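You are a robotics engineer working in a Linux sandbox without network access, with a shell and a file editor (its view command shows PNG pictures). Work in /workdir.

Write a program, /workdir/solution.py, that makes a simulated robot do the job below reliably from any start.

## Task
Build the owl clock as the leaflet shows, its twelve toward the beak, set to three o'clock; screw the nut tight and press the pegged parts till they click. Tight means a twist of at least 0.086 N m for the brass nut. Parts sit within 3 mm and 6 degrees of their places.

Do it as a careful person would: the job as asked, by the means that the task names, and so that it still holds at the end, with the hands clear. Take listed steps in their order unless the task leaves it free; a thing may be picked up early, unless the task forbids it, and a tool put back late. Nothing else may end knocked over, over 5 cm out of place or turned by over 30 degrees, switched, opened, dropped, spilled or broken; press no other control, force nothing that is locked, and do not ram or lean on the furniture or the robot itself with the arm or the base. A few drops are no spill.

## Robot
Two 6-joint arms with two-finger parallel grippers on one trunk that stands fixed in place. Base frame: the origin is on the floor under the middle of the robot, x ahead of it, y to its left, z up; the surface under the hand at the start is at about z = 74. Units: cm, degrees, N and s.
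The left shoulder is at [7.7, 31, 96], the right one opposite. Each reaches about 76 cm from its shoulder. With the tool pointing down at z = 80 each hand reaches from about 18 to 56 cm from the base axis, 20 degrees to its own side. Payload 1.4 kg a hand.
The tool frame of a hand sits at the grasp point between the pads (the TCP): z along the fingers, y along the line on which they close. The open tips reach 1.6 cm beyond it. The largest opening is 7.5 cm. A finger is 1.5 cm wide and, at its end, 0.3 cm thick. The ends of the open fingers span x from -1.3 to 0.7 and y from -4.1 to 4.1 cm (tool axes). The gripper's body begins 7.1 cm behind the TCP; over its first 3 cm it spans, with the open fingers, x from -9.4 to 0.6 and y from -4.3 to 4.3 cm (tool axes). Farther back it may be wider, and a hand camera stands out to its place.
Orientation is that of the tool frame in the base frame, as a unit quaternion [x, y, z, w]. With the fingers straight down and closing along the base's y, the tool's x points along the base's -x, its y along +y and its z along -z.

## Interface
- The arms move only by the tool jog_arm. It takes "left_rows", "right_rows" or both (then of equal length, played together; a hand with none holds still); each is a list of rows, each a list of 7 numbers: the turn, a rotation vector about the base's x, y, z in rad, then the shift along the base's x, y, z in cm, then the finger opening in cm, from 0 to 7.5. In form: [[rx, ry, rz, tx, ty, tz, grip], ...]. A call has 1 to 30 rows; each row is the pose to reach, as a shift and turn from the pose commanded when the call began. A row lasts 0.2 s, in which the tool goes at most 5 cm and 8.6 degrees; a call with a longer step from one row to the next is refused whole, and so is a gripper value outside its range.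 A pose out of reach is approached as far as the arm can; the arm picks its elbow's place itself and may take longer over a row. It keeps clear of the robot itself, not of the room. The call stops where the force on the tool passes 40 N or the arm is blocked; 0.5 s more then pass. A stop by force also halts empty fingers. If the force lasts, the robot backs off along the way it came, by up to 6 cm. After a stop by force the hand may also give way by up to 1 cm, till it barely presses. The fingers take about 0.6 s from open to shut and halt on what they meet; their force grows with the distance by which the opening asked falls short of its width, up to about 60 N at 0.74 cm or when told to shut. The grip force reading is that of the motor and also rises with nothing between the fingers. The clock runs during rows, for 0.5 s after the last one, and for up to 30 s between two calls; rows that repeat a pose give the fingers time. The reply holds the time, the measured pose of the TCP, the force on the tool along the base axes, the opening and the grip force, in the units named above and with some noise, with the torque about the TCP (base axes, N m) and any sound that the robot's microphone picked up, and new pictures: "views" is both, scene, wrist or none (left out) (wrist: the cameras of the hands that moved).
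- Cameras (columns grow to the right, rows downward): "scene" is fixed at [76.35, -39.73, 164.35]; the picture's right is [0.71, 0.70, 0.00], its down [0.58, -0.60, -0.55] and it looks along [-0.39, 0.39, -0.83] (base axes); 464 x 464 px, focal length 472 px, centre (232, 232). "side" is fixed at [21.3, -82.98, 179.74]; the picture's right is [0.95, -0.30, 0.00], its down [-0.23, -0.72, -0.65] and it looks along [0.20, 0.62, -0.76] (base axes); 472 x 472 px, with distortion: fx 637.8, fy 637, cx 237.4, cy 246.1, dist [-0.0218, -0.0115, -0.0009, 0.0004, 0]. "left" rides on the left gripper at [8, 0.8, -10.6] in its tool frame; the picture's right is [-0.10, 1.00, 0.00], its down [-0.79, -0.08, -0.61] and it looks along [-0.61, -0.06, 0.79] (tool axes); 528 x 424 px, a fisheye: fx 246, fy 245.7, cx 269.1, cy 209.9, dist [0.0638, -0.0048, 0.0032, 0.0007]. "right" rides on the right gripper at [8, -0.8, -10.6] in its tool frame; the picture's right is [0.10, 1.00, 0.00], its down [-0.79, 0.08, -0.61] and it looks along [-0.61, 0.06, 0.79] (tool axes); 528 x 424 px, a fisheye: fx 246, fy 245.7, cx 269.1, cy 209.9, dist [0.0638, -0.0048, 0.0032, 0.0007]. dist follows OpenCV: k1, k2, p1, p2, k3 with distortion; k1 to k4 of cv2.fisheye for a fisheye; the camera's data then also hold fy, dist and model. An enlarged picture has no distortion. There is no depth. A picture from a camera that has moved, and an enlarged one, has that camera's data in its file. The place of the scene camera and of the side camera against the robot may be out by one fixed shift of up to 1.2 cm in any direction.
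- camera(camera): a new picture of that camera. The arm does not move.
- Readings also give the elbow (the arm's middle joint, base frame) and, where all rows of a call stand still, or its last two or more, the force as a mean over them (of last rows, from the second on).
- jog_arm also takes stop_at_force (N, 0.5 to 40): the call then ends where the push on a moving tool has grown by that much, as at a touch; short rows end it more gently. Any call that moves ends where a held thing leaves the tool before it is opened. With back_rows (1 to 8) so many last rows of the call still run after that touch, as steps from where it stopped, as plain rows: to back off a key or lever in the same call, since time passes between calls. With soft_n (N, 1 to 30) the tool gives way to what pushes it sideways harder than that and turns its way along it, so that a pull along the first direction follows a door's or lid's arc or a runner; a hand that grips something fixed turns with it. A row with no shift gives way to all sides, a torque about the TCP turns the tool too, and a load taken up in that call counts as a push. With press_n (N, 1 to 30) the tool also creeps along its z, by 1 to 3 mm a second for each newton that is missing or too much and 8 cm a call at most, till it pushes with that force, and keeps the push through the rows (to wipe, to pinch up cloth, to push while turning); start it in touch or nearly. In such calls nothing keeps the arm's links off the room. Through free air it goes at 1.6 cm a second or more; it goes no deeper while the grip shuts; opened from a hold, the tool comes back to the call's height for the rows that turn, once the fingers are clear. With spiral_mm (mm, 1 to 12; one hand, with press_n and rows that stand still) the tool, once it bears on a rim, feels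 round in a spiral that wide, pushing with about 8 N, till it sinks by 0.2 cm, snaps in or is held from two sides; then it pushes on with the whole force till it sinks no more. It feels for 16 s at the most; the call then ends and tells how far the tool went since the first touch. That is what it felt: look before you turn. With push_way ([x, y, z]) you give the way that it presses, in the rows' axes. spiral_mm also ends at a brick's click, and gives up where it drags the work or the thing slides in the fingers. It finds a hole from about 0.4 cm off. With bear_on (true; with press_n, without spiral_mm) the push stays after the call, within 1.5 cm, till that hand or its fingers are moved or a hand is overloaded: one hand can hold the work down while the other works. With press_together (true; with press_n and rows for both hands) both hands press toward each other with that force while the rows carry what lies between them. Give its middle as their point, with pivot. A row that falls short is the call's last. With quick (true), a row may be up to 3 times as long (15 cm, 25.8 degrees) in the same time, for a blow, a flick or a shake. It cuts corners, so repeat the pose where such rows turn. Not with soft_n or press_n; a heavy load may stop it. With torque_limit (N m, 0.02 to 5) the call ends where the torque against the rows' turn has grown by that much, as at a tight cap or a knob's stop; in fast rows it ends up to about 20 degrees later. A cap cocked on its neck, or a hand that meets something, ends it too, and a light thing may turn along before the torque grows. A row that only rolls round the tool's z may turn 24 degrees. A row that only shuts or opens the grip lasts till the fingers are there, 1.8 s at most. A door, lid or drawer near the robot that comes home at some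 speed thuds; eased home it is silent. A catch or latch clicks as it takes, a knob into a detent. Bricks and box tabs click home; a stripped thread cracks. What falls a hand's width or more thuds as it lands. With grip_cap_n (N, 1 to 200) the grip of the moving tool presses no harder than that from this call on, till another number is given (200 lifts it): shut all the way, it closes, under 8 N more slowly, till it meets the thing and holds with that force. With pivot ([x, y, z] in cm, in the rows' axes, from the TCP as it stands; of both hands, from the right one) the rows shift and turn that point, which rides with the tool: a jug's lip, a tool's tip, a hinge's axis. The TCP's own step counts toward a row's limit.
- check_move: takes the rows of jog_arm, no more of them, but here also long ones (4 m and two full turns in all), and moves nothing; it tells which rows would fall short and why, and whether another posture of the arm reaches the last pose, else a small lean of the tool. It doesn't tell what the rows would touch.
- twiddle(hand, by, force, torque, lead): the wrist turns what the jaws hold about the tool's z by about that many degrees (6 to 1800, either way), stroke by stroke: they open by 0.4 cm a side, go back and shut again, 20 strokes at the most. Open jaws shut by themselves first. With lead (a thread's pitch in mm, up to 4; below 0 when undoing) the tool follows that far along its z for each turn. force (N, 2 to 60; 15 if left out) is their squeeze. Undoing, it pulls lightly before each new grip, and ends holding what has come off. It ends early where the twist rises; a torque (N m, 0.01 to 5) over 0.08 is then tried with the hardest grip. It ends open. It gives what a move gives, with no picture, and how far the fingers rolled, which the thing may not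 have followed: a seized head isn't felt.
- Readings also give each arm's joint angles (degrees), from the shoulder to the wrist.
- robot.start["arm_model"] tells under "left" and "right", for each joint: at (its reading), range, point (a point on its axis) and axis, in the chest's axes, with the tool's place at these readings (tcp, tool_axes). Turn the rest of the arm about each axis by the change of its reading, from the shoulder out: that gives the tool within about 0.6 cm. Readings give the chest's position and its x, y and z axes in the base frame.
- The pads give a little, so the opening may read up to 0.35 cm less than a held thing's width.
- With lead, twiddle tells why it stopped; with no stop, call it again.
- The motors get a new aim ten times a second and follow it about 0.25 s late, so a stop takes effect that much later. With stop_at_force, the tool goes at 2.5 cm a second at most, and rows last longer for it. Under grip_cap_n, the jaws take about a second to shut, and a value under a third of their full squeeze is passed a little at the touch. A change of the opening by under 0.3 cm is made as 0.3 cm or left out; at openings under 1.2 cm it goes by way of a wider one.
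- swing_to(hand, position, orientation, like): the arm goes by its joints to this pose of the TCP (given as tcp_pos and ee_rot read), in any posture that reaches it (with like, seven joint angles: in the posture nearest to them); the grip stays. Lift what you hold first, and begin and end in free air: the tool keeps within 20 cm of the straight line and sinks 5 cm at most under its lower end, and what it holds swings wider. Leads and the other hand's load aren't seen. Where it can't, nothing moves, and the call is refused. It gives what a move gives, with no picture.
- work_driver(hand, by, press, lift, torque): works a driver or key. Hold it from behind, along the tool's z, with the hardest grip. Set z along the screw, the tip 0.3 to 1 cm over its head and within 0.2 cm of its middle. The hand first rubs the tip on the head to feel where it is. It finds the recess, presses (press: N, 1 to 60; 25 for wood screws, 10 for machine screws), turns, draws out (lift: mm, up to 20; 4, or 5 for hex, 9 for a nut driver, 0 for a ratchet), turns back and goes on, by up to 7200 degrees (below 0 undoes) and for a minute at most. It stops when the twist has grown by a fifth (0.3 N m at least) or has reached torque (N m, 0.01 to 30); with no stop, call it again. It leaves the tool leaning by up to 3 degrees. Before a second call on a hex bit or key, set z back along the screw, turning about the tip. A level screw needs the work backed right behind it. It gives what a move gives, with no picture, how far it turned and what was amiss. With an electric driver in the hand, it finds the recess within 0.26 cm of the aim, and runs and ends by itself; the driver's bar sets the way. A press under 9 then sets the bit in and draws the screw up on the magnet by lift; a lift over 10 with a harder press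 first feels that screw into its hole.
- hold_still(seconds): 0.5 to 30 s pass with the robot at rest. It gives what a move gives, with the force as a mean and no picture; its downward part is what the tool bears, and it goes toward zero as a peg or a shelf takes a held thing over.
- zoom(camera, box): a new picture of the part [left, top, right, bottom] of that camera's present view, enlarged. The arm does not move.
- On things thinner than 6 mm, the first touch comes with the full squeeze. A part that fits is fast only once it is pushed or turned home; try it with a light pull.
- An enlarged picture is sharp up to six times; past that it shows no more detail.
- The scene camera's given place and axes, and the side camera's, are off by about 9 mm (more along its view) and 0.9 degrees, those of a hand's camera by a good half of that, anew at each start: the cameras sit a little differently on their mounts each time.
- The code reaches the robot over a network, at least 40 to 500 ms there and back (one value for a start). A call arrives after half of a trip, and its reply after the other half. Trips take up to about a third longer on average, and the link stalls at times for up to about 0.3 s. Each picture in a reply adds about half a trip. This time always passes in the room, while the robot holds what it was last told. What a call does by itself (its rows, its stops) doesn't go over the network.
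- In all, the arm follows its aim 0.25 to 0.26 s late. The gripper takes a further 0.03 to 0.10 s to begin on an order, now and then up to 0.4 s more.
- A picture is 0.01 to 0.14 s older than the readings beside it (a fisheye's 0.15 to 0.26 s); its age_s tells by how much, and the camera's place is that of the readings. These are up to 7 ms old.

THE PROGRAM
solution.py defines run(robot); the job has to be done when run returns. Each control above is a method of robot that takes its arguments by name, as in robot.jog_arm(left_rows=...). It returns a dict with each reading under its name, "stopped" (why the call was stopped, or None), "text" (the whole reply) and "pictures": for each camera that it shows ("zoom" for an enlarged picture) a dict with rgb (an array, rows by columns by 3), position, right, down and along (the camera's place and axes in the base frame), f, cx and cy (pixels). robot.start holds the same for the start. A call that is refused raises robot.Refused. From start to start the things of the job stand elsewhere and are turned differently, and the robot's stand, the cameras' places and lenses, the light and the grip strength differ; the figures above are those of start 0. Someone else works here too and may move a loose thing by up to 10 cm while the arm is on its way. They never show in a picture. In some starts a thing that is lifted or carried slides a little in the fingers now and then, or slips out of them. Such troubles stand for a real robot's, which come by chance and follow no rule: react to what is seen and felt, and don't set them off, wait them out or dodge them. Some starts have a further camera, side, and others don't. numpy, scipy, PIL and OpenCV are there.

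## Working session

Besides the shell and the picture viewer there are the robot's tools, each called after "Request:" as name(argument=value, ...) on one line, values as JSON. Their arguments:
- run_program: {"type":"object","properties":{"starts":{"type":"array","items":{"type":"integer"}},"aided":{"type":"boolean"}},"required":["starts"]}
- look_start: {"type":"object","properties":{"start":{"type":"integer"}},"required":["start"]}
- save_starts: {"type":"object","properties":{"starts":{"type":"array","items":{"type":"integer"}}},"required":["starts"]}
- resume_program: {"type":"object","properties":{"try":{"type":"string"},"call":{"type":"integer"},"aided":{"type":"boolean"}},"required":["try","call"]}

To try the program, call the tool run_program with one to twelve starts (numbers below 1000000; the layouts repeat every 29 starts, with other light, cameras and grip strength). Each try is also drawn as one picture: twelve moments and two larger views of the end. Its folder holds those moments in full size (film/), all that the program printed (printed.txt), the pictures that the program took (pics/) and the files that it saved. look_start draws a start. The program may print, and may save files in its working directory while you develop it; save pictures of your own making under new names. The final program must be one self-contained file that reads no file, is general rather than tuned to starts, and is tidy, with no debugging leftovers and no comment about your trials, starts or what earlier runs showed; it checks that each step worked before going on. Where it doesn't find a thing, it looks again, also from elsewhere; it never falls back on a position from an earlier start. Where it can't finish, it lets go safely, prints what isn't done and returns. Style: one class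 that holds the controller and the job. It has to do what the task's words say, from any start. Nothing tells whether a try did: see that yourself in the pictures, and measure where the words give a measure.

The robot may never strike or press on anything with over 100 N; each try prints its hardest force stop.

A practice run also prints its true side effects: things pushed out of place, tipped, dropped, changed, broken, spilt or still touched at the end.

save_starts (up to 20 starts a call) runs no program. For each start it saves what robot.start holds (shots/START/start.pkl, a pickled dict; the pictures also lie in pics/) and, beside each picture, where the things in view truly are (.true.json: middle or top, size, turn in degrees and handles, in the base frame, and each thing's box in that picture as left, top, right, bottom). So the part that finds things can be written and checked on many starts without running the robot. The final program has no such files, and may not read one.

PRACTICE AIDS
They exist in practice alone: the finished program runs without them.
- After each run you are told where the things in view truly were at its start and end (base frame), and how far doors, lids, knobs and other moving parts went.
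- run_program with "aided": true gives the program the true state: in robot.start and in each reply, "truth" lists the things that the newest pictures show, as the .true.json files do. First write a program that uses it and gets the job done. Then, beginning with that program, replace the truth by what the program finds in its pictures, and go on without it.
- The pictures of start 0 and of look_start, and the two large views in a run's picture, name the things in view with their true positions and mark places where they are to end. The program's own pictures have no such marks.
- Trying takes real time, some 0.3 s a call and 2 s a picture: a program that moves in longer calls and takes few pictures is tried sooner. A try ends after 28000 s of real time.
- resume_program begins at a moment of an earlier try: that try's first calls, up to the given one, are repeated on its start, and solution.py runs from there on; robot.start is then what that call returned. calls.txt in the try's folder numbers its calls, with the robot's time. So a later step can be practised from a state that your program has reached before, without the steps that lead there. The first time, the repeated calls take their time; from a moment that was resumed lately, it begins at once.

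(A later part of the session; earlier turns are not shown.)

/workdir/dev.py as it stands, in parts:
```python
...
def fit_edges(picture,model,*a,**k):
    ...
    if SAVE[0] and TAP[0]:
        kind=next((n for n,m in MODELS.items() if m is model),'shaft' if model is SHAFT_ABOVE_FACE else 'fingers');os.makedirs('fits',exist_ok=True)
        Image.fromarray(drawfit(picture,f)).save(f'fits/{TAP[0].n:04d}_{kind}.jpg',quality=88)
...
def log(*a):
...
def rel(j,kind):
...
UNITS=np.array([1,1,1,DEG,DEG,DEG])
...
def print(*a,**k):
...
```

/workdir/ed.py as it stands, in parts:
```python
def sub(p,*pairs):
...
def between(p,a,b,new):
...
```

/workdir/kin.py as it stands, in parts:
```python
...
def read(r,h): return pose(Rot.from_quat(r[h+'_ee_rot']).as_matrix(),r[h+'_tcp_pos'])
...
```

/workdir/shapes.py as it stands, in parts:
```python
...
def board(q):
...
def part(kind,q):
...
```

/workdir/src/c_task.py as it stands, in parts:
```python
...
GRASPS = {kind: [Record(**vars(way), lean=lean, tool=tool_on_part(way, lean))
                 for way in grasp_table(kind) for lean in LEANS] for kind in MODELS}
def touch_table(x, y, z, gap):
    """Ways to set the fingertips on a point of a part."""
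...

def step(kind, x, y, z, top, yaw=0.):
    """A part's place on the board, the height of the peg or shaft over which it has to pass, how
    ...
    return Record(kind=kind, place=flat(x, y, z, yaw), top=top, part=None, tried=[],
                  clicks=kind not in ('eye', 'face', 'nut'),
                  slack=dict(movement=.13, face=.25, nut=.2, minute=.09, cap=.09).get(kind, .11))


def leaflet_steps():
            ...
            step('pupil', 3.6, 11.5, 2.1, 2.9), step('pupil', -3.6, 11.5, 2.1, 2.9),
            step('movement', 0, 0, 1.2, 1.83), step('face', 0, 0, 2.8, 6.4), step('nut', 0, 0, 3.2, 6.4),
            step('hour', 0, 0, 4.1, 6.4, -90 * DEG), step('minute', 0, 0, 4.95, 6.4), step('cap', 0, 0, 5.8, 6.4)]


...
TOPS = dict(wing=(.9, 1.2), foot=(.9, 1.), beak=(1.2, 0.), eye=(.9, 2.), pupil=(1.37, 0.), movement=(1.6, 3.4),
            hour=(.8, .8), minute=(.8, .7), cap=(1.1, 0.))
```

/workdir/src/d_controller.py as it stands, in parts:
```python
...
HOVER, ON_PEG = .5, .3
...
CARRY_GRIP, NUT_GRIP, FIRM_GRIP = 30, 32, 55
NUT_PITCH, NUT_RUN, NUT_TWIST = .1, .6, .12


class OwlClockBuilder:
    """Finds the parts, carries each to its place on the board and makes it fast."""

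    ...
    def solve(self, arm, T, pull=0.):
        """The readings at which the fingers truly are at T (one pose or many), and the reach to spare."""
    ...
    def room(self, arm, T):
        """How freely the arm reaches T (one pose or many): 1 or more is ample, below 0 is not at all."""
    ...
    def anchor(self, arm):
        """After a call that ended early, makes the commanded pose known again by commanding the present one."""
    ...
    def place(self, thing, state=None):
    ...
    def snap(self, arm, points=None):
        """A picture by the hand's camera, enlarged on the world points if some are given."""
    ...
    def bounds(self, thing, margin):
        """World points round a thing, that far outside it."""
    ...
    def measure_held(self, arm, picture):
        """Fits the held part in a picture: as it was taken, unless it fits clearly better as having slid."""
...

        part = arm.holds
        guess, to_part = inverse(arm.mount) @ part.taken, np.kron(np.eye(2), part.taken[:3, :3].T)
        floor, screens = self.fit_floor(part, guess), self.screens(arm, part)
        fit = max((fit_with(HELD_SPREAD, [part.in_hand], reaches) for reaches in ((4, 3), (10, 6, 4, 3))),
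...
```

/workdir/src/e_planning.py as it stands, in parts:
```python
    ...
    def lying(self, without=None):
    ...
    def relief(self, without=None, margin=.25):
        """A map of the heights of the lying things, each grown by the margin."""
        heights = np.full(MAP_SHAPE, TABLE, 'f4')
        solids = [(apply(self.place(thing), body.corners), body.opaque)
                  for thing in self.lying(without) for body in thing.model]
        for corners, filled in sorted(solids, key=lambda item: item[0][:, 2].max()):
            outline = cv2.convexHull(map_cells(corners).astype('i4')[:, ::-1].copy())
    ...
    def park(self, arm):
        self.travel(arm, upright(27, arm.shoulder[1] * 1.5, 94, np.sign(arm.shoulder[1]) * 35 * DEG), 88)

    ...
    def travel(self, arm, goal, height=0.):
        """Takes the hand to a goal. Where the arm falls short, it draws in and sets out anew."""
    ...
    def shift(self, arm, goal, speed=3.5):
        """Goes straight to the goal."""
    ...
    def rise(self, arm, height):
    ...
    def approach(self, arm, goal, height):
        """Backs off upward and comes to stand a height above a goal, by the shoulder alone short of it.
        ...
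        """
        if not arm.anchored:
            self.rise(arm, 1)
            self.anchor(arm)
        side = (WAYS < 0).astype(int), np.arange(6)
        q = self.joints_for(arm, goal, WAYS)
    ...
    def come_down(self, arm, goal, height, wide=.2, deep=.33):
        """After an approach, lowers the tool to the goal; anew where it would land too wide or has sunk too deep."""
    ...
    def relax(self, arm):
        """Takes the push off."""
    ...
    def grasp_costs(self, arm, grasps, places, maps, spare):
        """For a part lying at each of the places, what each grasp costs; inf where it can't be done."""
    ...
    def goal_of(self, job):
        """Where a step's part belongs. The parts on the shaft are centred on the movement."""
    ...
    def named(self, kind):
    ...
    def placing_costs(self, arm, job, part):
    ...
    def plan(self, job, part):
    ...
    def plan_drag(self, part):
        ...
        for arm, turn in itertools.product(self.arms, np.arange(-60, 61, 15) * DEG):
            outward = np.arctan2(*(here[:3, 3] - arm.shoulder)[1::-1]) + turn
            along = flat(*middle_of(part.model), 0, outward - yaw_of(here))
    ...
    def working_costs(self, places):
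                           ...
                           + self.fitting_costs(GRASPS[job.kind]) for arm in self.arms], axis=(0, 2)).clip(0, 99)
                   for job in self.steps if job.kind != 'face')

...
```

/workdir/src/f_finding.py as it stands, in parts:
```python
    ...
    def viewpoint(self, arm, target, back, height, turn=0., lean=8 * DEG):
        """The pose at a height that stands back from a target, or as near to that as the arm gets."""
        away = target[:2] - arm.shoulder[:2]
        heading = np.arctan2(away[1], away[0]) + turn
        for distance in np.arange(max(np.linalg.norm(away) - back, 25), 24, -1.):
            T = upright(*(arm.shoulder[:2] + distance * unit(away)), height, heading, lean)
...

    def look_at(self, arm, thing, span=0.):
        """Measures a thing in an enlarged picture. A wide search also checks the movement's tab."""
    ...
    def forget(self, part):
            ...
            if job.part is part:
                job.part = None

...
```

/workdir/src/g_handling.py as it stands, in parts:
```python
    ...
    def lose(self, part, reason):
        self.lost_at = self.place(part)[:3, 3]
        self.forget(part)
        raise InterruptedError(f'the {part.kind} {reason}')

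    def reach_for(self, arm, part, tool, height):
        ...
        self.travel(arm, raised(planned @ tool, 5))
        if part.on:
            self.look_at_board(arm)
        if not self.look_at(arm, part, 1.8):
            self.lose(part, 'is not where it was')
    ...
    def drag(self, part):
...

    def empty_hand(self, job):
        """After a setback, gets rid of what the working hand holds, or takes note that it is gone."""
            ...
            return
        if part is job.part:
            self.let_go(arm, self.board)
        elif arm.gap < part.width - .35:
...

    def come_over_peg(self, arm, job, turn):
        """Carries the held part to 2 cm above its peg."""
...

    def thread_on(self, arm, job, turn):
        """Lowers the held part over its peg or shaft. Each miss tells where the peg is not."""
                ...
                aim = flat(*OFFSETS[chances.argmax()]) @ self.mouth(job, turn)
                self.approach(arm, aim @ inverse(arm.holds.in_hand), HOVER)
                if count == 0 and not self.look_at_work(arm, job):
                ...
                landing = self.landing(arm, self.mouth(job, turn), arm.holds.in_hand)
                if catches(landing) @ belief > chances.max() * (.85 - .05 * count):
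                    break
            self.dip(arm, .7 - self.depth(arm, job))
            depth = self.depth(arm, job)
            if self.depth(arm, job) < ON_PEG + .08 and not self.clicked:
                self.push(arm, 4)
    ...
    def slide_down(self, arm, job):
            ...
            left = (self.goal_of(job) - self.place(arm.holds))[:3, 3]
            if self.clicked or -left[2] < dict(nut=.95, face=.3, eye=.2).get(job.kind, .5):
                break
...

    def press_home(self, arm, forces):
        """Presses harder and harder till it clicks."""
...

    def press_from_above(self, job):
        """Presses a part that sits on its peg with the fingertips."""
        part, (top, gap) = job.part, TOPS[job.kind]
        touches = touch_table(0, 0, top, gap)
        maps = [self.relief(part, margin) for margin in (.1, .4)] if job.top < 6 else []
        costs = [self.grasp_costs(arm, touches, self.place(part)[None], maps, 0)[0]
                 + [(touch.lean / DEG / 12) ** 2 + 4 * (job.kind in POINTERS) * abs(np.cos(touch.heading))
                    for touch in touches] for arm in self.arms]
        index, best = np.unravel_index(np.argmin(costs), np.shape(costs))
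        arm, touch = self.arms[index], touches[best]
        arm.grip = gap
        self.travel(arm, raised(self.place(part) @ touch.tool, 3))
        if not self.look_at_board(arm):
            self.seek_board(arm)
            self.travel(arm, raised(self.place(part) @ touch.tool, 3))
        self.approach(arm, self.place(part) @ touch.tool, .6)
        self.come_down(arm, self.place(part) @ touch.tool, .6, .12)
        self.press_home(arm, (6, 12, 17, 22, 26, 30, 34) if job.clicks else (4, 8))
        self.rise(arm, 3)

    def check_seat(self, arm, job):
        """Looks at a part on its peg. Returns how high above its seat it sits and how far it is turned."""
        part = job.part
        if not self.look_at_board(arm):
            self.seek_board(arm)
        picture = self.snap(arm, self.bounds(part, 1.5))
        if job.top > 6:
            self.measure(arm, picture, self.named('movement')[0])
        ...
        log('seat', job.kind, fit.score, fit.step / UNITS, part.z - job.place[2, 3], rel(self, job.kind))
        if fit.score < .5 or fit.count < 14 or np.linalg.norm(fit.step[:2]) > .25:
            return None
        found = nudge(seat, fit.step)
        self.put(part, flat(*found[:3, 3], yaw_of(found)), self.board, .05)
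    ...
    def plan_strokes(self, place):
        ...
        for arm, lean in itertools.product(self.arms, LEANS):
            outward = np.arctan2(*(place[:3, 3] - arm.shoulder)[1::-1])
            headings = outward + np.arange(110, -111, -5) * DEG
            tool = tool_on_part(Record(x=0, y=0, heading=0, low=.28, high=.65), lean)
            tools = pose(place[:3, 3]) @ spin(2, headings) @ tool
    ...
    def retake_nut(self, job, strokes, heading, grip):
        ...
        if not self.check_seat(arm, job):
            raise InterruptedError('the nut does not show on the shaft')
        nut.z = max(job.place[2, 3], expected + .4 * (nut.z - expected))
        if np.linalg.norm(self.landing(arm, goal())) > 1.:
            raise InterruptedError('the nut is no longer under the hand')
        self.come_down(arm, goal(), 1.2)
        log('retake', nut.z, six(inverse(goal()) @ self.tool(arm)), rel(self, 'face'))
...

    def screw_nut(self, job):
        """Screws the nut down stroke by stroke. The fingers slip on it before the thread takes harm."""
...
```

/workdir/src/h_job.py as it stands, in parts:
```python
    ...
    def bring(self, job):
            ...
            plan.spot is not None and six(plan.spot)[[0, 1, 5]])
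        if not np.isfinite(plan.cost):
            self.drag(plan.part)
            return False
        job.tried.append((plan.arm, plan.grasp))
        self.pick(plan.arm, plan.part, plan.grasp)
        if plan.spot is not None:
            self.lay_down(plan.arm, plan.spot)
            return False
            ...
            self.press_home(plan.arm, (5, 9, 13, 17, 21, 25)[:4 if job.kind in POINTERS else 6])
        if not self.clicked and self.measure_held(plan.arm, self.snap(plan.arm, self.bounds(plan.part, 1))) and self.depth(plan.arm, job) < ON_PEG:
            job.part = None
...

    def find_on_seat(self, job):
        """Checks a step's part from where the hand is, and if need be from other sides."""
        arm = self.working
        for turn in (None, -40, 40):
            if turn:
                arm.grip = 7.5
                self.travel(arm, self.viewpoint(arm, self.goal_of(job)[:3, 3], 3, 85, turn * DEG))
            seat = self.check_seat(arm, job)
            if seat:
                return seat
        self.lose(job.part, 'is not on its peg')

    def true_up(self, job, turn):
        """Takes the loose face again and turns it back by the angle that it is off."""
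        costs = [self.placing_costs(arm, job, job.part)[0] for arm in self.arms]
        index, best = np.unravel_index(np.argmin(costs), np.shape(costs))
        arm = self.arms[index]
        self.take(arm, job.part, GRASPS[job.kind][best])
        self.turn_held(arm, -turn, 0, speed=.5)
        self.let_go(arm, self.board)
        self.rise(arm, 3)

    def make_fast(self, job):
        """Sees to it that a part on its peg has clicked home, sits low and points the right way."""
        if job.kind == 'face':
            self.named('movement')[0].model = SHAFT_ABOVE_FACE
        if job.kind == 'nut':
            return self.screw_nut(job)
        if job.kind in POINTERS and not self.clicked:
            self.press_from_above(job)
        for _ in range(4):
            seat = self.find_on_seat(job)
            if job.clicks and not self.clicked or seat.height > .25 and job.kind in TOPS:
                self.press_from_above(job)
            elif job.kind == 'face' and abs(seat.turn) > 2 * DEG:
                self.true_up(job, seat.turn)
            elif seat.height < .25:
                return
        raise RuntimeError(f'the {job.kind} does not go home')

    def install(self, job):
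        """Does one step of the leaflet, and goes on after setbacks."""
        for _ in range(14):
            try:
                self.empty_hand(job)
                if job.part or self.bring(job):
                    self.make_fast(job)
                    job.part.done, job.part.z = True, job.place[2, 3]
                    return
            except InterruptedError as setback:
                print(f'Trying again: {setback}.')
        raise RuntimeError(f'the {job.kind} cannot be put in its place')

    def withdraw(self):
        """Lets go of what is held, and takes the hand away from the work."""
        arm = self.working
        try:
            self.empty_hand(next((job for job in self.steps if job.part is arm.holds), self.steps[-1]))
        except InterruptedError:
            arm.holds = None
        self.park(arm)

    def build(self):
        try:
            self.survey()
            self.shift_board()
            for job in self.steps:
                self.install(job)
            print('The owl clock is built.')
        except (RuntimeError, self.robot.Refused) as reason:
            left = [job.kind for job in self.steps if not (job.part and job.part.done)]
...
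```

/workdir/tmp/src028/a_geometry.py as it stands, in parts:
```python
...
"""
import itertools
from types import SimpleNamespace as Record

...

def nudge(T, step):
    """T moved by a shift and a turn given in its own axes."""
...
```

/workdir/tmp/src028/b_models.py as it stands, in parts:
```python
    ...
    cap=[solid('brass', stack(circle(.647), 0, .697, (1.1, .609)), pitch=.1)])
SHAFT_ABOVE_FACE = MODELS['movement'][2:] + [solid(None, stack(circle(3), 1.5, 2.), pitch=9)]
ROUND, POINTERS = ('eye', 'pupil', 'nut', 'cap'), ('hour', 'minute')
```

```bash
cd /workdir && python3 - <<'EOF'
from ed import *
D='src/d_controller.py';E='src/e_planning.py';F='src/f_finding.py';G='src/g_handling.py';H='src/h_job.py';T='src/c_task.py';A='src/a_geometry.py'
sub(A,("import itertools\n","import contextlib\nimport itertools\n"),
 ("def nudge(T, step):",'''def bearing(start, end):
    """The level direction from one point to another."""
    return np.arctan2(end[1] - start[1], end[0] - start[0])


def nudge(T, step):'''))
sub(T,("""    far off it may land, and whether it clicks home.\"\"\"""","""    far off it may land, how high above its place it may stop at first, and whether it clicks home.\"\"\""""),
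 ("""                  clicks=kind not in ('eye', 'face', 'nut'),
""","""                  clicks=kind not in ('eye', 'face', 'nut'), stop=dict(eye=.2, face=.3, nut=.95).get(kind, .5),
"""))
sub(E,("np.arctan2(*(here[:3, 3] - arm.shoulder)[1::-1]) + turn","bearing(arm.shoulder, here[:3, 3]) + turn"))
sub(F,("""        away = target[:2] - arm.shoulder[:2]
        heading = np.arctan2(away[1], away[0]) + turn
""","""        away, heading = target[:2] - arm.shoulder[:2], bearing(arm.shoulder, target) + turn
"""),
 ("    def look_at(self, arm, thing, span=0.):",'''    def go_to_view(self, arm, view, height=0.):
        """Takes the hand to a pose from which to look, or as far toward it as the arm gets."""
        with contextlib.suppress(InterruptedError):
            self.travel(arm, view, height)

    def look_at(self, arm, thing, span=0.):'''))
s=open(F).read();i=s.index("    def look_at(self");s=s[:i]+s[i:].replace('self.travel(','self.go_to_view(');open(F,'w').write(s)
between(G,"    def come_over_peg(","    def thread_on(",'''    def tool_for(self, arm, place):
        """The tool's pose with the held part at a place, tilted a little if the arm would be too stretched."""
        outward = flat(*place[:3, 3], bearing(arm.shoulder, place[:3, 3]))
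        tools = outward @ spin(1, np.linspace(0, -3, 13) * DEG) @ inverse(outward) @ place @ inverse(arm.holds.in_hand)
        return next((tool for tool in tools if self.solve(arm, tool)[1] > 1.2), tools[-1])

    def come_over_peg(self, arm, job, turn):
        """Carries the held part to 2 cm above its peg."""
        for _ in range(4):
            tool = self.tool_for(arm, self.mouth(job, turn))
            if min(self.room(arm, raised(tool, height)) for height in (job.place[2, 3] - job.top, 2)) < -.04:
                break
            self.travel(arm, raised(tool, 2))
            if self.look_at_work(arm, job):
                return
        raise InterruptedError(f'the {job.kind} cannot be put in as it is held')

''')
sub(G,("self.approach(arm, aim @ inverse(arm.holds.in_hand), HOVER)","self.approach(arm, self.tool_for(arm, aim), HOVER)"),
 ("""                if catches(landing) @ belief > chances.max() * (.85 - .05 * count):
                    break
""","""                if catches(landing) @ belief > chances.max() * (.85 - .05 * count):
                    break
            else:
                raise InterruptedError('the hand does not settle over the peg')
"""),
 ("-left[2] < dict(nut=.95, face=.3, eye=.2).get(job.kind, .5)","-left[2] < job.stop"),
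 ("    def press_home(self, arm, forces):",'''    def is_on_peg(self, arm, job):
        """Whether a part that has not clicked, and may have slid in the fingers, sits well down on its peg."""
        self.measure_held(arm, self.snap(arm, self.bounds(arm.holds, 1)))
        return self.depth(arm, job) > (ON_PEG if job.clicks else job.top - job.place[2, 3] - job.stop - .45)

    def press_home(self, arm, forces):'''))
between(G,"    def press_from_above(","    def check_seat(",'''    def press_from_above(self, job):
        """Presses a part that sits on its peg with the fingertips.

        They come down on an arc that leads toward the shoulder, so they straddle the shaft across that way.
        """
        part, (top, gap) = job.part, TOPS[job.kind]
        here, touches = self.place(part), touch_table(0, 0, top, gap)
        on_shaft = job.kind in POINTERS + ('movement',)
        maps = [self.relief(part, margin) for margin in (.1, .4)] if job.top < 6 else []
        costs = [self.grasp_costs(arm, touches, here[None], maps, 0)[0]
                 + [(touch.lean / DEG / 12) ** 2
                    + 6 * on_shaft * abs(np.sin(yaw_of(here) + touch.heading - bearing(arm.shoulder, here[:3, 3])))
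                    for touch in touches] for arm in self.arms]
        index, best = np.unravel_index(np.argmin(costs), np.shape(costs))
        arm, tool = self.arms[index], touches[best].tool
        height = max(.6, (SHAFT_TOP if on_shaft else job.top) + .4 - part.z - top)
        arm.grip = gap
        self.travel(arm, raised(here @ tool, height + 2.4))
        if not self.look_at_board(arm):
            self.seek_board(arm)
            self.travel(arm, raised(self.place(part) @ tool, height + 2.4))
        self.approach(arm, self.place(part) @ tool, height)
        self.come_down(arm, self.place(part) @ tool, height, .1)
        self.press_home(arm, (6, 12, 17, 22, 26, 30, 34) if job.clicks else (4, 8))
        self.rise(arm, height + 2.4)

''')
sub(T,("def step(kind,","SHAFT_TOP = 6.4\n\n\ndef step(kind,"),
 ("""            step('movement', 0, 0, 1.2, 1.83), step('face', 0, 0, 2.8, 6.4), step('nut', 0, 0, 3.2, 6.4),
            step('hour', 0, 0, 4.1, 6.4, -90 * DEG), step('minute', 0, 0, 4.95, 6.4), step('cap', 0, 0, 5.8, 6.4)]""",
"""            step('movement', 0, 0, 1.2, 1.83), step('face', 0, 0, 2.8), step('nut', 0, 0, 3.2),
            step('hour', 0, 0, 4.1, yaw=-90 * DEG), step('minute', 0, 0, 4.95), step('cap', 0, 0, 5.8)]"""),
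 ("def step(kind, x, y, z, top, yaw=0.):","def step(kind, x, y, z, top=SHAFT_TOP, yaw=0.):"))
sub(G,("""        if fit.score < .5 or fit.count < 14 or np.linalg.norm(fit.step[:2]) > .25:
            return None
""","""        telling = fit.good[fit.edges.body == TWELVE_MARK].sum() if part.kind == 'face' else fit.count
        if fit.score < (.4 if part.kind == 'nut' else .5) or telling < 14 or np.linalg.norm(fit.step[:2]) > .25:
            return None
"""),
 ("outward = np.arctan2(*(place[:3, 3] - arm.shoulder)[1::-1])","outward = bearing(arm.shoulder, place[:3, 3])"),
 ("low=.28, high=.65","low=NUT_HOLD, high=.7"),
 ("""            raise InterruptedError('the nut does not show on the shaft')
""","""            self.find_on_seat(job) or self.lose(nut, 'is not on the shaft')
            raise InterruptedError('the nut did not show from the hand')
"""),
 ("self.come_down(arm, goal(), 1.2)","self.come_down(arm, goal(), 1.2, deep=nut.z + NUT_HOLD - job.place[2, 3] - .13)"),
 ("""            if not arm.anchored:
                self.shift(arm, above)
                self.anchor(arm)
""",""))
sub('src/b_models.py',("SHAFT_ABOVE_FACE =","TWELVE_MARK = 2\nSHAFT_ABOVE_FACE ="))
sub(D,("NUT_PITCH, NUT_RUN, NUT_TWIST = .1, .6, .12","NUT_PITCH, NUT_RUN, NUT_HOLD, NUT_TWIST = .1, .6, .36, .12"))
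between(G,"    def screw_nut(",None,'''    def slacken_nut(self, job, strokes):
        self.retake_nut(job, strokes, strokes.end, FIRM_GRIP)
        self.turn_held(strokes.arm, min(110 * DEG, strokes.start - strokes.end), 0, 1)
        self.relax(strokes.arm)
        self.let_go(strokes.arm, self.board, 2.)
        self.rise(strokes.arm, 3)

    def screw_nut(self, job):
        """Screws the nut down stroke by stroke, and sees to it that the face under it stays true.

        The fingers slip on the nut before the thread takes harm.
        """
        strokes = self.plan_strokes(self.goal_of(job))
        face = next(step for step in self.steps if step.kind == 'face')
        arm, grip, seat = strokes.arm, NUT_GRIP, job.place[2, 3]
        for _ in range(int(20 * np.pi / (strokes.start - strokes.end + .1)) + 8):
            if arm.holds is None:
                self.retake_nut(job, strokes, strokes.start, grip)
            tight = self.stroke(job, strokes)
            if job.part.z <= seat:
                grip = min(grip + 5, FIRM_GRIP)
            if job.part.z > seat + .15:
                continue
            self.rise(arm, 3)
            found = self.find_on_seat(face)
            if found and abs(found.turn) > (4.5 if tight else 2.5) * DEG:
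                if tight:
                    self.slacken_nut(job, strokes)
                self.true_up(face)
            elif tight:
                return
        raise RuntimeError('the nut does not get tight')
''')
between(H,"        if not self.clicked and self.measure_held(","            job.part = None","        if not (self.clicked or self.is_on_peg(plan.arm, job)):\n")
between(H,"    def find_on_seat(","    def install(",'''    def find_on_seat(self, job):
        """Checks a step's part from where the hand is, and if need be from other sides."""
        arm = self.working
        for turn in (None, -40, 40):
            if turn:
                arm.grip = 7.5
                self.go_to_view(arm, self.viewpoint(arm, self.goal_of(job)[:3, 3], 3, 85, turn * DEG))
            seat = self.check_seat(arm, job)
            if seat:
                return seat
        return None

    def true_up(self, job):
        """Takes the loose face by its rim and turns it till its twelve points to the beak."""
        costs = [self.placing_costs(arm, job, job.part)[0] for arm in self.arms]
        index, best = np.unravel_index(np.argmin(costs), np.shape(costs))
        arm = self.arms[index]
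        self.take(arm, job.part, GRASPS[job.kind][best])
        for _ in range(4):
            turn = wrap(yaw_of(self.goal_of(job)) - yaw_of(self.place(job.part)))
            log('true up', turn / DEG, rel(self, 'face'))
            if abs(turn) < DEG:
                break
            self.turn_held(arm, turn, 0, .5)
            self.measure_held(arm, self.snap(arm, self.bounds(job.part, 1)))
        self.relax(arm)
        self.let_go(arm, self.board)
        self.rise(arm, 3)

    def make_fast(self, job):
        """Sees to it that a part on its peg has clicked home, sits low and points the right way."""
        if job.kind == 'face':
            self.named('movement')[0].model = SHAFT_ABOVE_FACE
        if job.kind == 'nut':
            return self.screw_nut(job)
        if job.kind in POINTERS and not self.clicked:
            self.press_from_above(job)
        for attempt in range(5):
            seat = self.find_on_seat(job) or self.lose(job.part, 'is not on its peg')
            if job.clicks and not self.clicked or seat.height > .25 and job.kind in TOPS:
                self.press_from_above(job)
            elif job.kind == 'face' and abs(seat.turn) > (2 + .6 * attempt) * DEG:
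                self.true_up(job)
            elif seat.height < .25:
                return
        raise RuntimeError(f'the {job.kind} does not go home')

''')
sub(G,("        if part is job.part:\n            self.let_go(arm, self.board)","        if any(part is job.part for job in self.steps):\n            self.let_go(arm, self.board)\n            self.rise(arm, 3)"),
 ("def empty_hand(self, job):","def empty_hand(self):"))
sub(H,("self.empty_hand(job)\n                if job.part","self.empty_hand()\n                if job.part"))
between(H,"    def withdraw(","    def build(",'''    def withdraw(self):
        """Lets go of what is held, and takes the hand away from the work."""
        for _ in range(3):
            with contextlib.suppress(InterruptedError, RuntimeError, self.robot.Refused):
                self.empty_hand()
                return self.park(self.working)

''')
sub(H,("except (RuntimeError, self.robot.Refused) as reason","except (InterruptedError, RuntimeError, self.robot.Refused) as reason"))
EOF
sed -n '/def shift_board/,/def empty_hand/p' src/g_handling.py; cat t2.py
```

```text
    def shift_board(self):
        """Where pegs lie out of reach, takes the board by its frame and slides it a little."""
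        plan = self.plan_board_shift()
        if plan is None:
            return
        self.take(plan.arm, self.board, plan.grasp)
        aim = plan.spot @ plan.grasp.tool
        self.shift(plan.arm, aim, speed=1.)
        lag = step_between(self.place(self.board), plan.spot)
        self.shift(plan.arm, nudge(plan.spot, lag * [1, 1, 0, 0, 0, 1]) @ plan.grasp.tool, speed=1.)
        log('board shifted', lag / UNITS, step_between(self.place(self.board), plan.spot) / UNITS)
        self.relax(plan.arm)
        self.let_go(plan.arm)
        self.board.z = TABLE
        self.seek_board(plan.arm)

    def empty_hand(self):
from dev import *
from lay import layout
print(len(FINGER_POINTS))
for n in map(int,sys.argv[1:]):
    j=OwlClockBuilder(Record(start=pickle.load(open(f'shots/{n}/start.pkl','rb'))))
    for t in layout(n):j.add_thing(NAMES[t['name']],truepose(t))
    j.board=j.named('board')[0];out=[];t0=time.time();b=j.plan_board_shift()
    if b:j.put(j.board,b.spot)
    for job in leaflet_steps():
        part=[p for p in j.named(job.kind) if not p.done][0];s=job.kind+':'
        for k in range(4):
            p=j.plan(job,part)
            if not np.isfinite(p.cost):
                try:d=j.plan_drag(part)
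                except RuntimeError:s+='NONE';break
                s+=f'DRAG{d.arm.hand[0]}{d.touch.cost:.0f}({d.spot[0,3]:.0f},{d.spot[1,3]:.0f})';j.put(part,d.spot);continue
            s+=f"{p.arm.hand[0]}{p.grasp.lean/DEG:.0f}"
            if p.spot is None:s+=f"={p.cost:.1f}";break
            s+=f"({p.spot[0,3]:.0f},{p.spot[1,3]:.0f})";j.put(part,p.spot)
        j.put(part,j.goal_of(job),j.board);part.done=True;out.append(s)
    print(n,round(time.time()-t0),' '.join(out))
```

```bash
cd /workdir && python3 - <<'EOF'
from ed import *
D='src/d_controller.py';E='src/e_planning.py';F='src/f_finding.py';G='src/g_handling.py';H='src/h_job.py'
between(G,"    def shift_board(","    def empty_hand(",'''    def shift_board(self):
        """Where pegs lie out of reach, takes the board by its frame and slides it a little."""
        plan = self.plan_board_shift()
        if plan is None:
            return
        arm, tool = plan.arm, plan.grasp.tool
        self.take(arm, self.board, plan.grasp)
        try:
            self.shift(arm, plan.spot @ tool, 1.)
            lag = step_between(self.place(self.board), plan.spot)
            self.shift(arm, nudge(plan.spot, lag * [1, 1, 0, 0, 0, 1]) @ tool, 1.)
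            log('board shifted', lag / UNITS, step_between(self.place(self.board), plan.spot) / UNITS)
            self.relax(arm)
        finally:
            self.let_go(arm)
            self.board.z = TABLE
        self.seek_board(arm)

''')
sub(G,("""        self.lost_at = self.place(part)[:3, 3]
        self.forget(part)
        raise""","""        if part is not self.board:
            self.lost_at = self.place(part)[:3, 3]
            self.forget(part)
        raise"""),
 ("""        if part.on:
            self.look_at_board(arm)
""","""        if self.board in (part, part.on):
            self.look_at_board(arm)
"""),
 ("""        part = arm.holds
        place = self.place(part)
        arm.holds = None""","""        part = arm.holds
        place = self.place(part)
        arm.holds = None"""))
sub(G,("if self.board in (part, part.on):","if part.on or part is self.board:"))
sub(E,("""        for thing in self.lying(without) for body in thing.model]""","""        for thing in self.lying(without) for body in thing.model]""")) if 0 else None
sub(D,("""        solids = [(apply(self.place(thing), body.corners), body.opaque)
                  for thing in self.lying(without) for body in thing.model]
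""","""        solids = [(apply(self.place(thing), body.corners), body.opaque) for thing in self.lying(without)
                  if without is None or thing.on is not without for body in thing.model]
"""))
sub(E,("for job in self.steps if job.kind != 'face')","for job in self.steps if job.kind != 'face' and job.part is None)"))
sub(H,("""        if not np.isfinite(plan.cost):
            self.drag(plan.part)
            return False
""","""        if not np.isfinite(plan.cost):
            if any(np.isfinite(self.placing_costs(arm, job, plan.part)[0]).any() for arm in self.arms):
                self.drag(plan.part)
            else:
                self.shift_board()
            return False
"""),
 ("""    def install(self, job):
        \"\"\"Does one step of the leaflet, and goes on after setbacks.\"\"\"
        for _ in range(14):
            try:
                self.empty_hand()
                if job.part or self.bring(job):
                    self.make_fast(job)
                    job.part.done, job.part.z = True, job.place[2, 3]
                    return
            except InterruptedError as setback:
                print(f'Trying again: {setback}.')
        raise RuntimeError(f'the {job.kind} cannot be put in its place')
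""","""    def install(self, job):
        \"\"\"Does one step of the leaflet, and goes on after setbacks.\"\"\"
        for _ in range(14):
            with going_on():
                self.empty_hand()
                if job.part or self.bring(job):
                    self.make_fast(job)
                    job.part.done, job.part.z = True, job.place[2, 3]
                    return
        raise RuntimeError(f'the {job.kind} cannot be put in its place')

    def prepare_board(self):
        for _ in range(4):
            with going_on():
                return self.shift_board()
"""),("            self.shift_board()\n            for job","            self.prepare_board()\n            for job"))
sub(D,("class OwlClockBuilder:",'''@contextlib.contextmanager
def going_on():
    """Reports a setback, which is raised as an InterruptedError, and lets the work go on."""
    try:
        yield
    except InterruptedError as setback:
        print(f'Setback: {setback}.')


class OwlClockBuilder:'''))
sub(F,("with contextlib.suppress(InterruptedError):","with going_on():"))
EOF
python3 t2.py 4 11 2>&1 | cut -c1-400; cp devsol.py solution.py
```

```text
160
[0] working cost 153.32
[0] after shift 38.06 [ -3.93  -1.05   0.     0.     0.   -24.  ] 32.0
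4 18 wing:DRAGr1(54,-20)r0(54,-20)r45=16.6 wing:r8(40,-6)l8=0.1 foot:r16=1.6 foot:r8=0.1 beak:r0(38,-10)l0=0.9 eye:r16(44,-8)l24=3.6 eye:r0(38,-8)l8=0.1 pupil:r32(46,-8)l24=3.6 pupil:r0(38,-8)l8=0.1 movement:l8=3.6 face:l0(54,42)l8=0.1 nut:l16=1.9 hour:l16=2.9 minute:l0=3.5 cap:l0=3.1
[0] working cost 20.94
11 9 wing:r8=0.2 wing:r32(38,20)l8=0.1 foot:r8=0.1 foot:r8=0.1 beak:r0(38,-12)l16=3.2 eye:l45(54,20)l24=5.4 eye:r45(42,-12)l24=3.6 pupil:r32=7.3 pupil:r39(44,-10)l24=3.6 movement:l8=0.1 face:l8=0.1 nut:l0=0.3 hour:l8=0.6 minute:l0=1.2 cap:l51(54,24)l8=1.6Traceback (most recent call last):
  File "<stdin>", line 40, in <module>
  File "/workdir/ed.py", line 4, in sub
    assert a in s,(p,a)
           ^^^^^^
AssertionError: ('src/d_controller.py', '        solids = [(apply(self.place(thing), body.corners), body.opaque)\n                  for thing in self.lying(without) for body in thing.model]\n')
```

```bash
cd /workdir && python3 - <<'EOF'
from ed import *
D='src/d_controller.py';E='src/e_planning.py';F='src/f_finding.py';G='src/g_handling.py';H='src/h_job.py'
sub(E,("""        solids = [(apply(self.place(thing), body.corners), body.opaque)
                  for thing in self.lying(without) for body in thing.model]
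""","""        solids = [(apply(self.place(thing), body.corners), body.opaque) for thing in self.lying(without)
                  if without is None or thing.on is not without for body in thing.model]
"""))
sub(E,("for job in self.steps if job.kind != 'face')","for job in self.steps if job.kind != 'face' and job.part is None)"))
sub(H,("""        if not np.isfinite(plan.cost):
            self.drag(plan.part)
            return False
""","""        if not np.isfinite(plan.cost):
            if any(np.isfinite(self.placing_costs(arm, job, plan.part)[0]).any() for arm in self.arms):
                self.drag(plan.part)
            else:
                self.shift_board()
            return False
"""),
 ("""    def install(self, job):
        \"\"\"Does one step of the leaflet, and goes on after setbacks.\"\"\"
        for _ in range(14):
            try:
                self.empty_hand()
                if job.part or self.bring(job):
                    self.make_fast(job)
                    job.part.done, job.part.z = True, job.place[2, 3]
                    return
            except InterruptedError as setback:
                print(f'Trying again: {setback}.')
        raise RuntimeError(f'the {job.kind} cannot be put in its place')
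""","""    def install(self, job):
        \"\"\"Does one step of the leaflet, and goes on after setbacks.\"\"\"
        for _ in range(14):
            with going_on():
                self.empty_hand()
                if job.part or self.bring(job):
                    self.make_fast(job)
                    job.part.done, job.part.z = True, job.place[2, 3]
                    return
        raise RuntimeError(f'the {job.kind} cannot be put in its place')

    def prepare_board(self):
        for _ in range(4):
            with going_on():
                return self.shift_board()
"""),("            self.shift_board()\n            for job","            self.prepare_board()\n            for job"))
sub(D,("class OwlClockBuilder:",'''@contextlib.contextmanager
def going_on():
    """Reports a setback, which is raised as an InterruptedError, and lets the work go on."""
    try:
        yield
    except InterruptedError as setback:
        print(f'Setback: {setback}.')


class OwlClockBuilder:'''))
sub(F,("with contextlib.suppress(InterruptedError):","with going_on():"))
sub('dev.py',("if m is model),'shaft' if model is SHAFT_ABOVE_FACE else 'fingers')","if m is model),'shaft' if model is SHAFT_ABOVE_FACE else next((n+'_seat' for n,m in MODELS.items() if m[0] is model[0]),'fingers'))"))
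EOF
python3 t2.py 0 2>&1 | cut -c1-400; python3 -m pyflakes --version 2>&1 | head -1; cp devsol.py solution.py
```

```text
160
[0] working cost 1.26
0 23 wing:r16=2.9 wing:r0(36,-8)l8=0.1 foot:r24(54,-20)r8=0.1 foot:r8=0.1 beak:r0(36,-10)l8=0.1 eye:l16=1.3 eye:r0(34,-12)l8=0.1 pupil:r39(42,-4)l8=0.1 pupil:l39(54,26)l8=0.1 movement:l8=0.1 face:l8=0.1 nut:l0=0.3 hour:l39(54,28)l8=0.3 minute:l0=0.8 cap:l8=1.6
python3.13: No module named pyflakes
```

Request:
run_program(starts=[11,0,5,8], aided=true)

```text
start 11: the program ran to its end; ended at 1685 s after 871 calls; force stops 0; side effects: none; picture: runs/030_start11/film.png
truly, at the start (base frame, cm): owl board middle [49.0, 5.0, 75.4], turned -90.0 degrees; clock face middle [47.4, 29.1, 74.7], turned -104.0 degrees; eye disc middle [69.6, 15.1, 74.4], turned 124.0 degrees; eye disc middle [69.9, -39.2, 74.4], turned 160.0 degrees; clock movement middle [44.4, 51.6, 76.6], turned 43.0 degrees; brass nut middle [32.6, 21.0, 74.4], turned -132.0 degrees; hour hand middle [34.5, 42.2, 74.4], turned 38.0 degrees; minute hand middle [57.8, 28.1, 74.4], turned 14.0 degrees; centre cap middle [73.8, 23.6, 74.5], turned 147.0 degrees; owl wing middle [52.2, -14.0, 74.4], turned -76.0 degrees; owl pupil middle [37.6, -21.1, 74.7], turned -175.0 degrees; owl foot middle [42.8, -11.1, 74.5], turned -72.0 degrees; owl wing middle [55.1, -27.9, 74.4], turned 44.0 degrees; owl pupil middle [66.3, -16.9, 74.7], turned 91.0 degrees; owl foot middle [37.4, -32.0, 74.5], turned 144.0 degrees; owl beak middle [41.3, -39.2, 74.6], turned -111.0 degrees
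truly, at the end (base frame, cm): owl board middle [48.9, 5.0, 75.4], turned -90.0 degrees; clock face middle [45.0, 5.0, 77.5], turned -88.0 degrees; eye disc middle [56.4, 1.4, 75.7], turned 102.0 degrees; eye disc middle [56.4, 8.6, 75.7], turned 141.0 degrees; clock movement middle [45.6, 5.0, 77.8], turned -90.0 degrees; brass nut middle [44.9, 5.0, 77.6], turned -82.0 degrees; hour hand middle [44.9, 3.6, 78.5], turned -90.0 degrees; minute hand middle [47.0, 5.0, 79.4], turned -90.0 degrees; centre cap middle [44.9, 5.0, 80.4], turned 141.0 degrees; owl wing middle [44.8, -3.8, 75.7], turned -90.0 degrees; owl pupil middle [56.4, 1.4, 76.8], turned -146.0 degrees; owl foot middle [36.5, 8.4, 75.7], turned -90.0 degrees; owl wing middle [44.8, 13.8, 75.7], turned -90.0 degrees; owl pupil middle [56.4, 8.6, 76.8], turned 126.0 degrees; owl foot middle [36.5, 1.6, 75.7], turned -90.0 degrees; owl beak middle [52.7, 5.0, 75.8], turned -90.0 degrees
[317] Setback: the eye has slid in the fingers.
[527] Setback: the face has not gone onto its peg.
[566] Setback: the nut has left the fingers.
[869] The owl clock is built.
[871] END {'wing': [[1.2, 0.0], [1.2, 0.0]], 'foot': [[1.2, 0.0], [1.2, 0.0]], 'beak': [[1.2, 0.0]], 'eye': [[1.2, -168.0], [1.2, -129.0]], 'pupil': [[2.1, -56.0], [2.1, -144.0]], 'movement': [[1.2, 0.0]], 'face': [[2.8, 2.0]], 'nut': [[3.2, 8.0]], 'hour': [[4.1, -90.0]], 'minute': [[5.0, 0.0]], 'cap': [[5.8, -129.0]]}

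start 0: the program ran to its end; ended at 1597 s after 784 calls; force stops 0; side effects: none; picture: runs/030_start0/film.png
truly, at the start (base frame, cm): owl board middle [42.3, 11.5, 75.4], turned -82.0 degrees; clock face middle [35.6, 58.2, 74.7], turned -36.0 degrees; eye disc middle [43.1, -7.9, 74.4], turned 108.0 degrees; eye disc middle [34.0, -17.5, 74.4], turned -165.0 degrees; clock movement middle [32.5, 40.9, 76.6], turned -1.0 degrees; brass nut middle [41.3, 44.9, 74.4], turned 159.0 degrees; hour hand middle [64.0, 26.0, 74.4], turned -113.0 degrees; minute hand middle [41.4, 31.7, 74.4], turned 53.0 degrees; centre cap middle [53.8, 44.8, 74.5], turned -7.0 degrees; owl wing middle [54.6, -8.1, 74.4], turned -112.0 degrees; owl pupil middle [64.0, -11.4, 74.7], turned 104.0 degrees; owl foot middle [60.0, -19.7, 74.5], turned 34.0 degrees; owl wing middle [46.9, -17.6, 74.4], turned -60.0 degrees; owl pupil middle [63.0, 5.2, 74.7], turned -121.0 degrees; owl foot middle [53.1, -27.2, 74.5], turned -144.0 degrees; owl beak middle [38.1, -36.2, 74.6], turned 2.0 degrees
truly, at the end (base frame, cm): owl board middle [42.3, 11.5, 75.4], turned -82.0 degrees; clock face middle [38.3, 10.9, 77.5], turned -83.0 degrees; eye disc middle [50.2, 8.9, 75.7], turned -49.0 degrees; eye disc middle [49.3, 16.0, 75.7], turned 171.0 degrees; clock movement middle [39.1, 11.0, 77.8], turned -82.0 degrees; brass nut middle [38.4, 10.9, 77.6], turned 29.0 degrees; hour hand middle [38.5, 9.6, 78.5], turned -83.0 degrees; minute hand middle [40.5, 11.2, 79.4], turned -82.0 degrees; centre cap middle [38.4, 10.9, 80.4], turned 61.0 degrees; owl wing middle [37.1, 19.6, 75.7], turned -82.0 degrees; owl pupil middle [49.3, 16.0, 76.8], turned 158.0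 degrees; owl foot middle [29.5, 13.2, 75.7], turned -83.0 degrees; owl wing middle [39.5, 2.2, 75.7], turned -82.0 degrees; owl pupil middle [50.3, 8.9, 76.8], turned -69.0 degrees; owl foot middle [30.5, 6.4, 75.7], turned -83.0 degrees; owl beak middle [46.1, 12.0, 75.8], turned -83.0 degrees
[84] Setback: the wing has gone from under the hand.
[782] The owl clock is built.
[784] END {'wing': [[1.2, 0.0], [1.2, 0.0]], 'foot': [[1.2, -1.0], [1.2, -1.0]], 'beak': [[1.2, -1.0]], 'eye': [[1.2, 33.0], [1.2, -107.0]], 'pupil': [[2.1, -120.0], [2.1, 13.0]], 'movement': [[1.2, 0.0]], 'face': [[2.8, -1.0]], 'nut': [[3.2, 111.0]], 'hour': [[4.1, -91.0]], 'minute': [[5.0, 0.0]], 'cap': [[5.8, 143.0]]}

start 5: the program ran to its end; ended at 1657 s after 868 calls; force stops 0; side effects: none; picture: runs/030_start5/film.png
truly, at the start (base frame, cm): owl board middle [43.2, 20.2, 75.4], turned -91.0 degrees; clock face middle [44.3, 42.8, 74.7], turned -74.0 degrees; eye disc middle [29.8, -11.9, 74.4], turned 67.0 degrees; eye disc middle [55.3, -7.3, 74.4], turned -86.0 degrees; clock movement middle [56.1, 64.8, 76.6], turned 111.0 degrees; brass nut middle [55.1, 48.3, 74.4], turned -47.0 degrees; hour hand middle [30.9, 62.0, 74.4], turned 72.0 degrees; minute hand middle [30.7, 38.1, 74.4], turned 125.0 degrees; centre cap middle [57.6, 43.0, 74.5], turned -112.0 degrees; owl wing middle [57.3, 1.1, 74.4], turned -104.0 degrees; owl pupil middle [38.9, 3.0, 74.7], turned -124.0 degrees; owl foot middle [41.0, -16.9, 74.5], turned -48.0 degrees; owl wing middle [66.2, -6.5, 74.4], turned 94.0 degrees; owl pupil middle [47.1, -7.4, 74.7], turned 140.0 degrees; owl foot middle [35.5, -28.2, 74.5], turned 114.0 degrees; owl beak middle [32.2, 0.0, 74.6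], turned 85.0 degrees
truly, at the end (base frame, cm): owl board middle [43.3, 20.2, 75.4], turned -91.0 degrees; clock face middle [39.5, 20.3, 77.5], turned -91.0 degrees; eye disc middle [50.8, 16.4, 75.7], turned -40.0 degrees; eye disc middle [50.9, 23.6, 75.7], turned -42.0 degrees; clock movement middle [40.1, 20.3, 77.8], turned -91.0 degrees; brass nut middle [39.4, 20.3, 77.6], turned 129.0 degrees; hour hand middle [39.4, 18.9, 78.5], turned -91.0 degrees; minute hand middle [41.5, 20.2, 79.4], turned -92.0 degrees; centre cap middle [39.4, 20.3, 80.4], turned 142.0 degrees; owl wing middle [39.1, 11.5, 75.7], turned -90.0 degrees; owl pupil middle [50.8, 16.4, 76.8], turned 128.0 degrees; owl foot middle [31.0, 23.9, 75.7], turned -92.0 degrees; owl wing middle [39.5, 29.1, 75.7], turned -91.0 degrees; owl pupil middle [51.0, 23.6, 76.8], turned 6.0 degrees; owl foot middle [30.9, 17.1, 75.7], turned -92.0 degrees; owl beak middle [47.2, 20.1, 75.8], turned -95.0 degrees
[140] Setback: the wing has left the fingers.
[165] Setback: the wing lies a little elsewhere.
[256] Setback: the foot lies a little elsewhere.
[294] Setback: the beak lies a little elsewhere.
[345] Setback: the eye lies a little elsewhere.
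[391] Setback: the eye lies a little elsewhere.
[425] Setback: the pupil lies a little elsewhere.
[568] Setback: the face has left the fingers.
[866] The owl clock is built.
[868] END {'wing': [[1.2, 1.0], [1.2, 0.0]], 'foot': [[1.2, -1.0], [1.2, -1.0]], 'beak': [[1.2, -4.0]], 'eye': [[1.2, 51.0], [1.2, 49.0]], 'pupil': [[2.1, -141.0], [2.1, 97.0]], 'movement': [[1.2, 0.0]], 'face': [[2.8, 0.0]], 'nut': [[3.2, -140.0]], 'hour': [[4.1, -90.0]], 'minute': [[5.0, -1.0]], 'cap': [[5.8, -127.0]]}

start 8: the program ran to its end; ended at 1802 s after 929 calls; force stops 0; side effects: none; picture: runs/030_start8/film.png
truly, at the start (base frame, cm): owl board middle [50.8, 14.0, 75.4], turned -85.0 degrees; clock face middle [66.2, 36.7, 74.7], turned -110.0 degrees; eye disc middle [48.9, -30.3, 74.4], turned -22.0 degrees; eye disc middle [41.5, -3.8, 74.4], turned -170.0 degrees; clock movement middle [44.7, 57.2, 76.6], turned -153.0 degrees; brass nut middle [42.5, 32.7, 74.4], turned 8.0 degrees; hour hand middle [65.0, 49.4, 74.4], turned 48.0 degrees; minute hand middle [46.2, 42.4, 74.4], turned 104.0 degrees; centre cap middle [51.3, 37.8, 74.5], turned 18.0 degrees; owl wing middle [60.4, -5.4, 74.4], turned -114.0 degrees; owl pupil middle [49.0, -19.0, 74.7], turned -10.0 degrees; owl foot middle [30.9, 7.3, 74.5], turned 44.0 degrees; owl wing middle [62.3, -15.7, 74.4], turned 64.0 degrees; owl pupil middle [41.2, -16.9, 74.7], turned -89.0 degrees; owl foot middle [35.3, -20.1, 74.5], turned 147.0 degrees; owl beak middle [36.9, -10.1, 74.6], turned -116.0 degrees
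truly, at the end (base frame, cm): owl board middle [50.8, 14.0, 75.4], turned -85.0 degrees; clock face middle [46.8, 13.6, 77.5], turned -85.0 degrees; eye disc middle [57.9, 18.2, 75.7], turned 14.0 degrees; eye disc middle [58.6, 11.0, 75.7], turned 163.0 degrees; clock movement middle [47.5, 13.7, 77.8], turned -85.0 degrees; brass nut middle [46.8, 13.7, 77.6], turned 81.0 degrees; hour hand middle [46.9, 12.3, 78.5], turned -85.0 degrees; minute hand middle [48.9, 13.8, 79.4], turned -85.0 degrees; centre cap middle [46.8, 13.7, 80.4], turned -69.0 degrees; owl wing middle [46.0, 22.4, 75.7], turned -85.0 degrees; owl pupil middle [58.0, 18.2, 76.8], turned 27.0 degrees; owl foot middle [38.7, 9.6, 75.7], turned -85.0 degrees; owl wing middle [47.4, 4.9, 75.7], turned -85.0 degrees; owl pupil middle [58.6, 11.0, 76.8], turned -34.0 degrees; owl foot middle [38.1, 16.3, 75.7], turned -85.0 degrees; owl beak middle [54.6, 14.3, 75.8], turned -85.0 degrees
[375] Setback: the pupil is not where it was.
[836] Setback: the minute does not find its peg.
[927] The owl clock is built.
[929] END {'wing': [[1.2, 0.0], [1.2, 0.0]], 'foot': [[1.2, 0.0], [1.2, 0.0]], 'beak': [[1.2, 0.0]], 'eye': [[1.2, 99.0], [1.2, -112.0]], 'pupil': [[2.1, 112.0], [2.1, 51.0]], 'movement': [[1.2, 0.0]], 'face': [[2.8, 0.0]], 'nut': [[3.2, 166.0]], 'hour': [[4.1, -90.0]], 'minute': [[5.0, 0.0]], 'cap': [[5.8, 16.0]]}
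```

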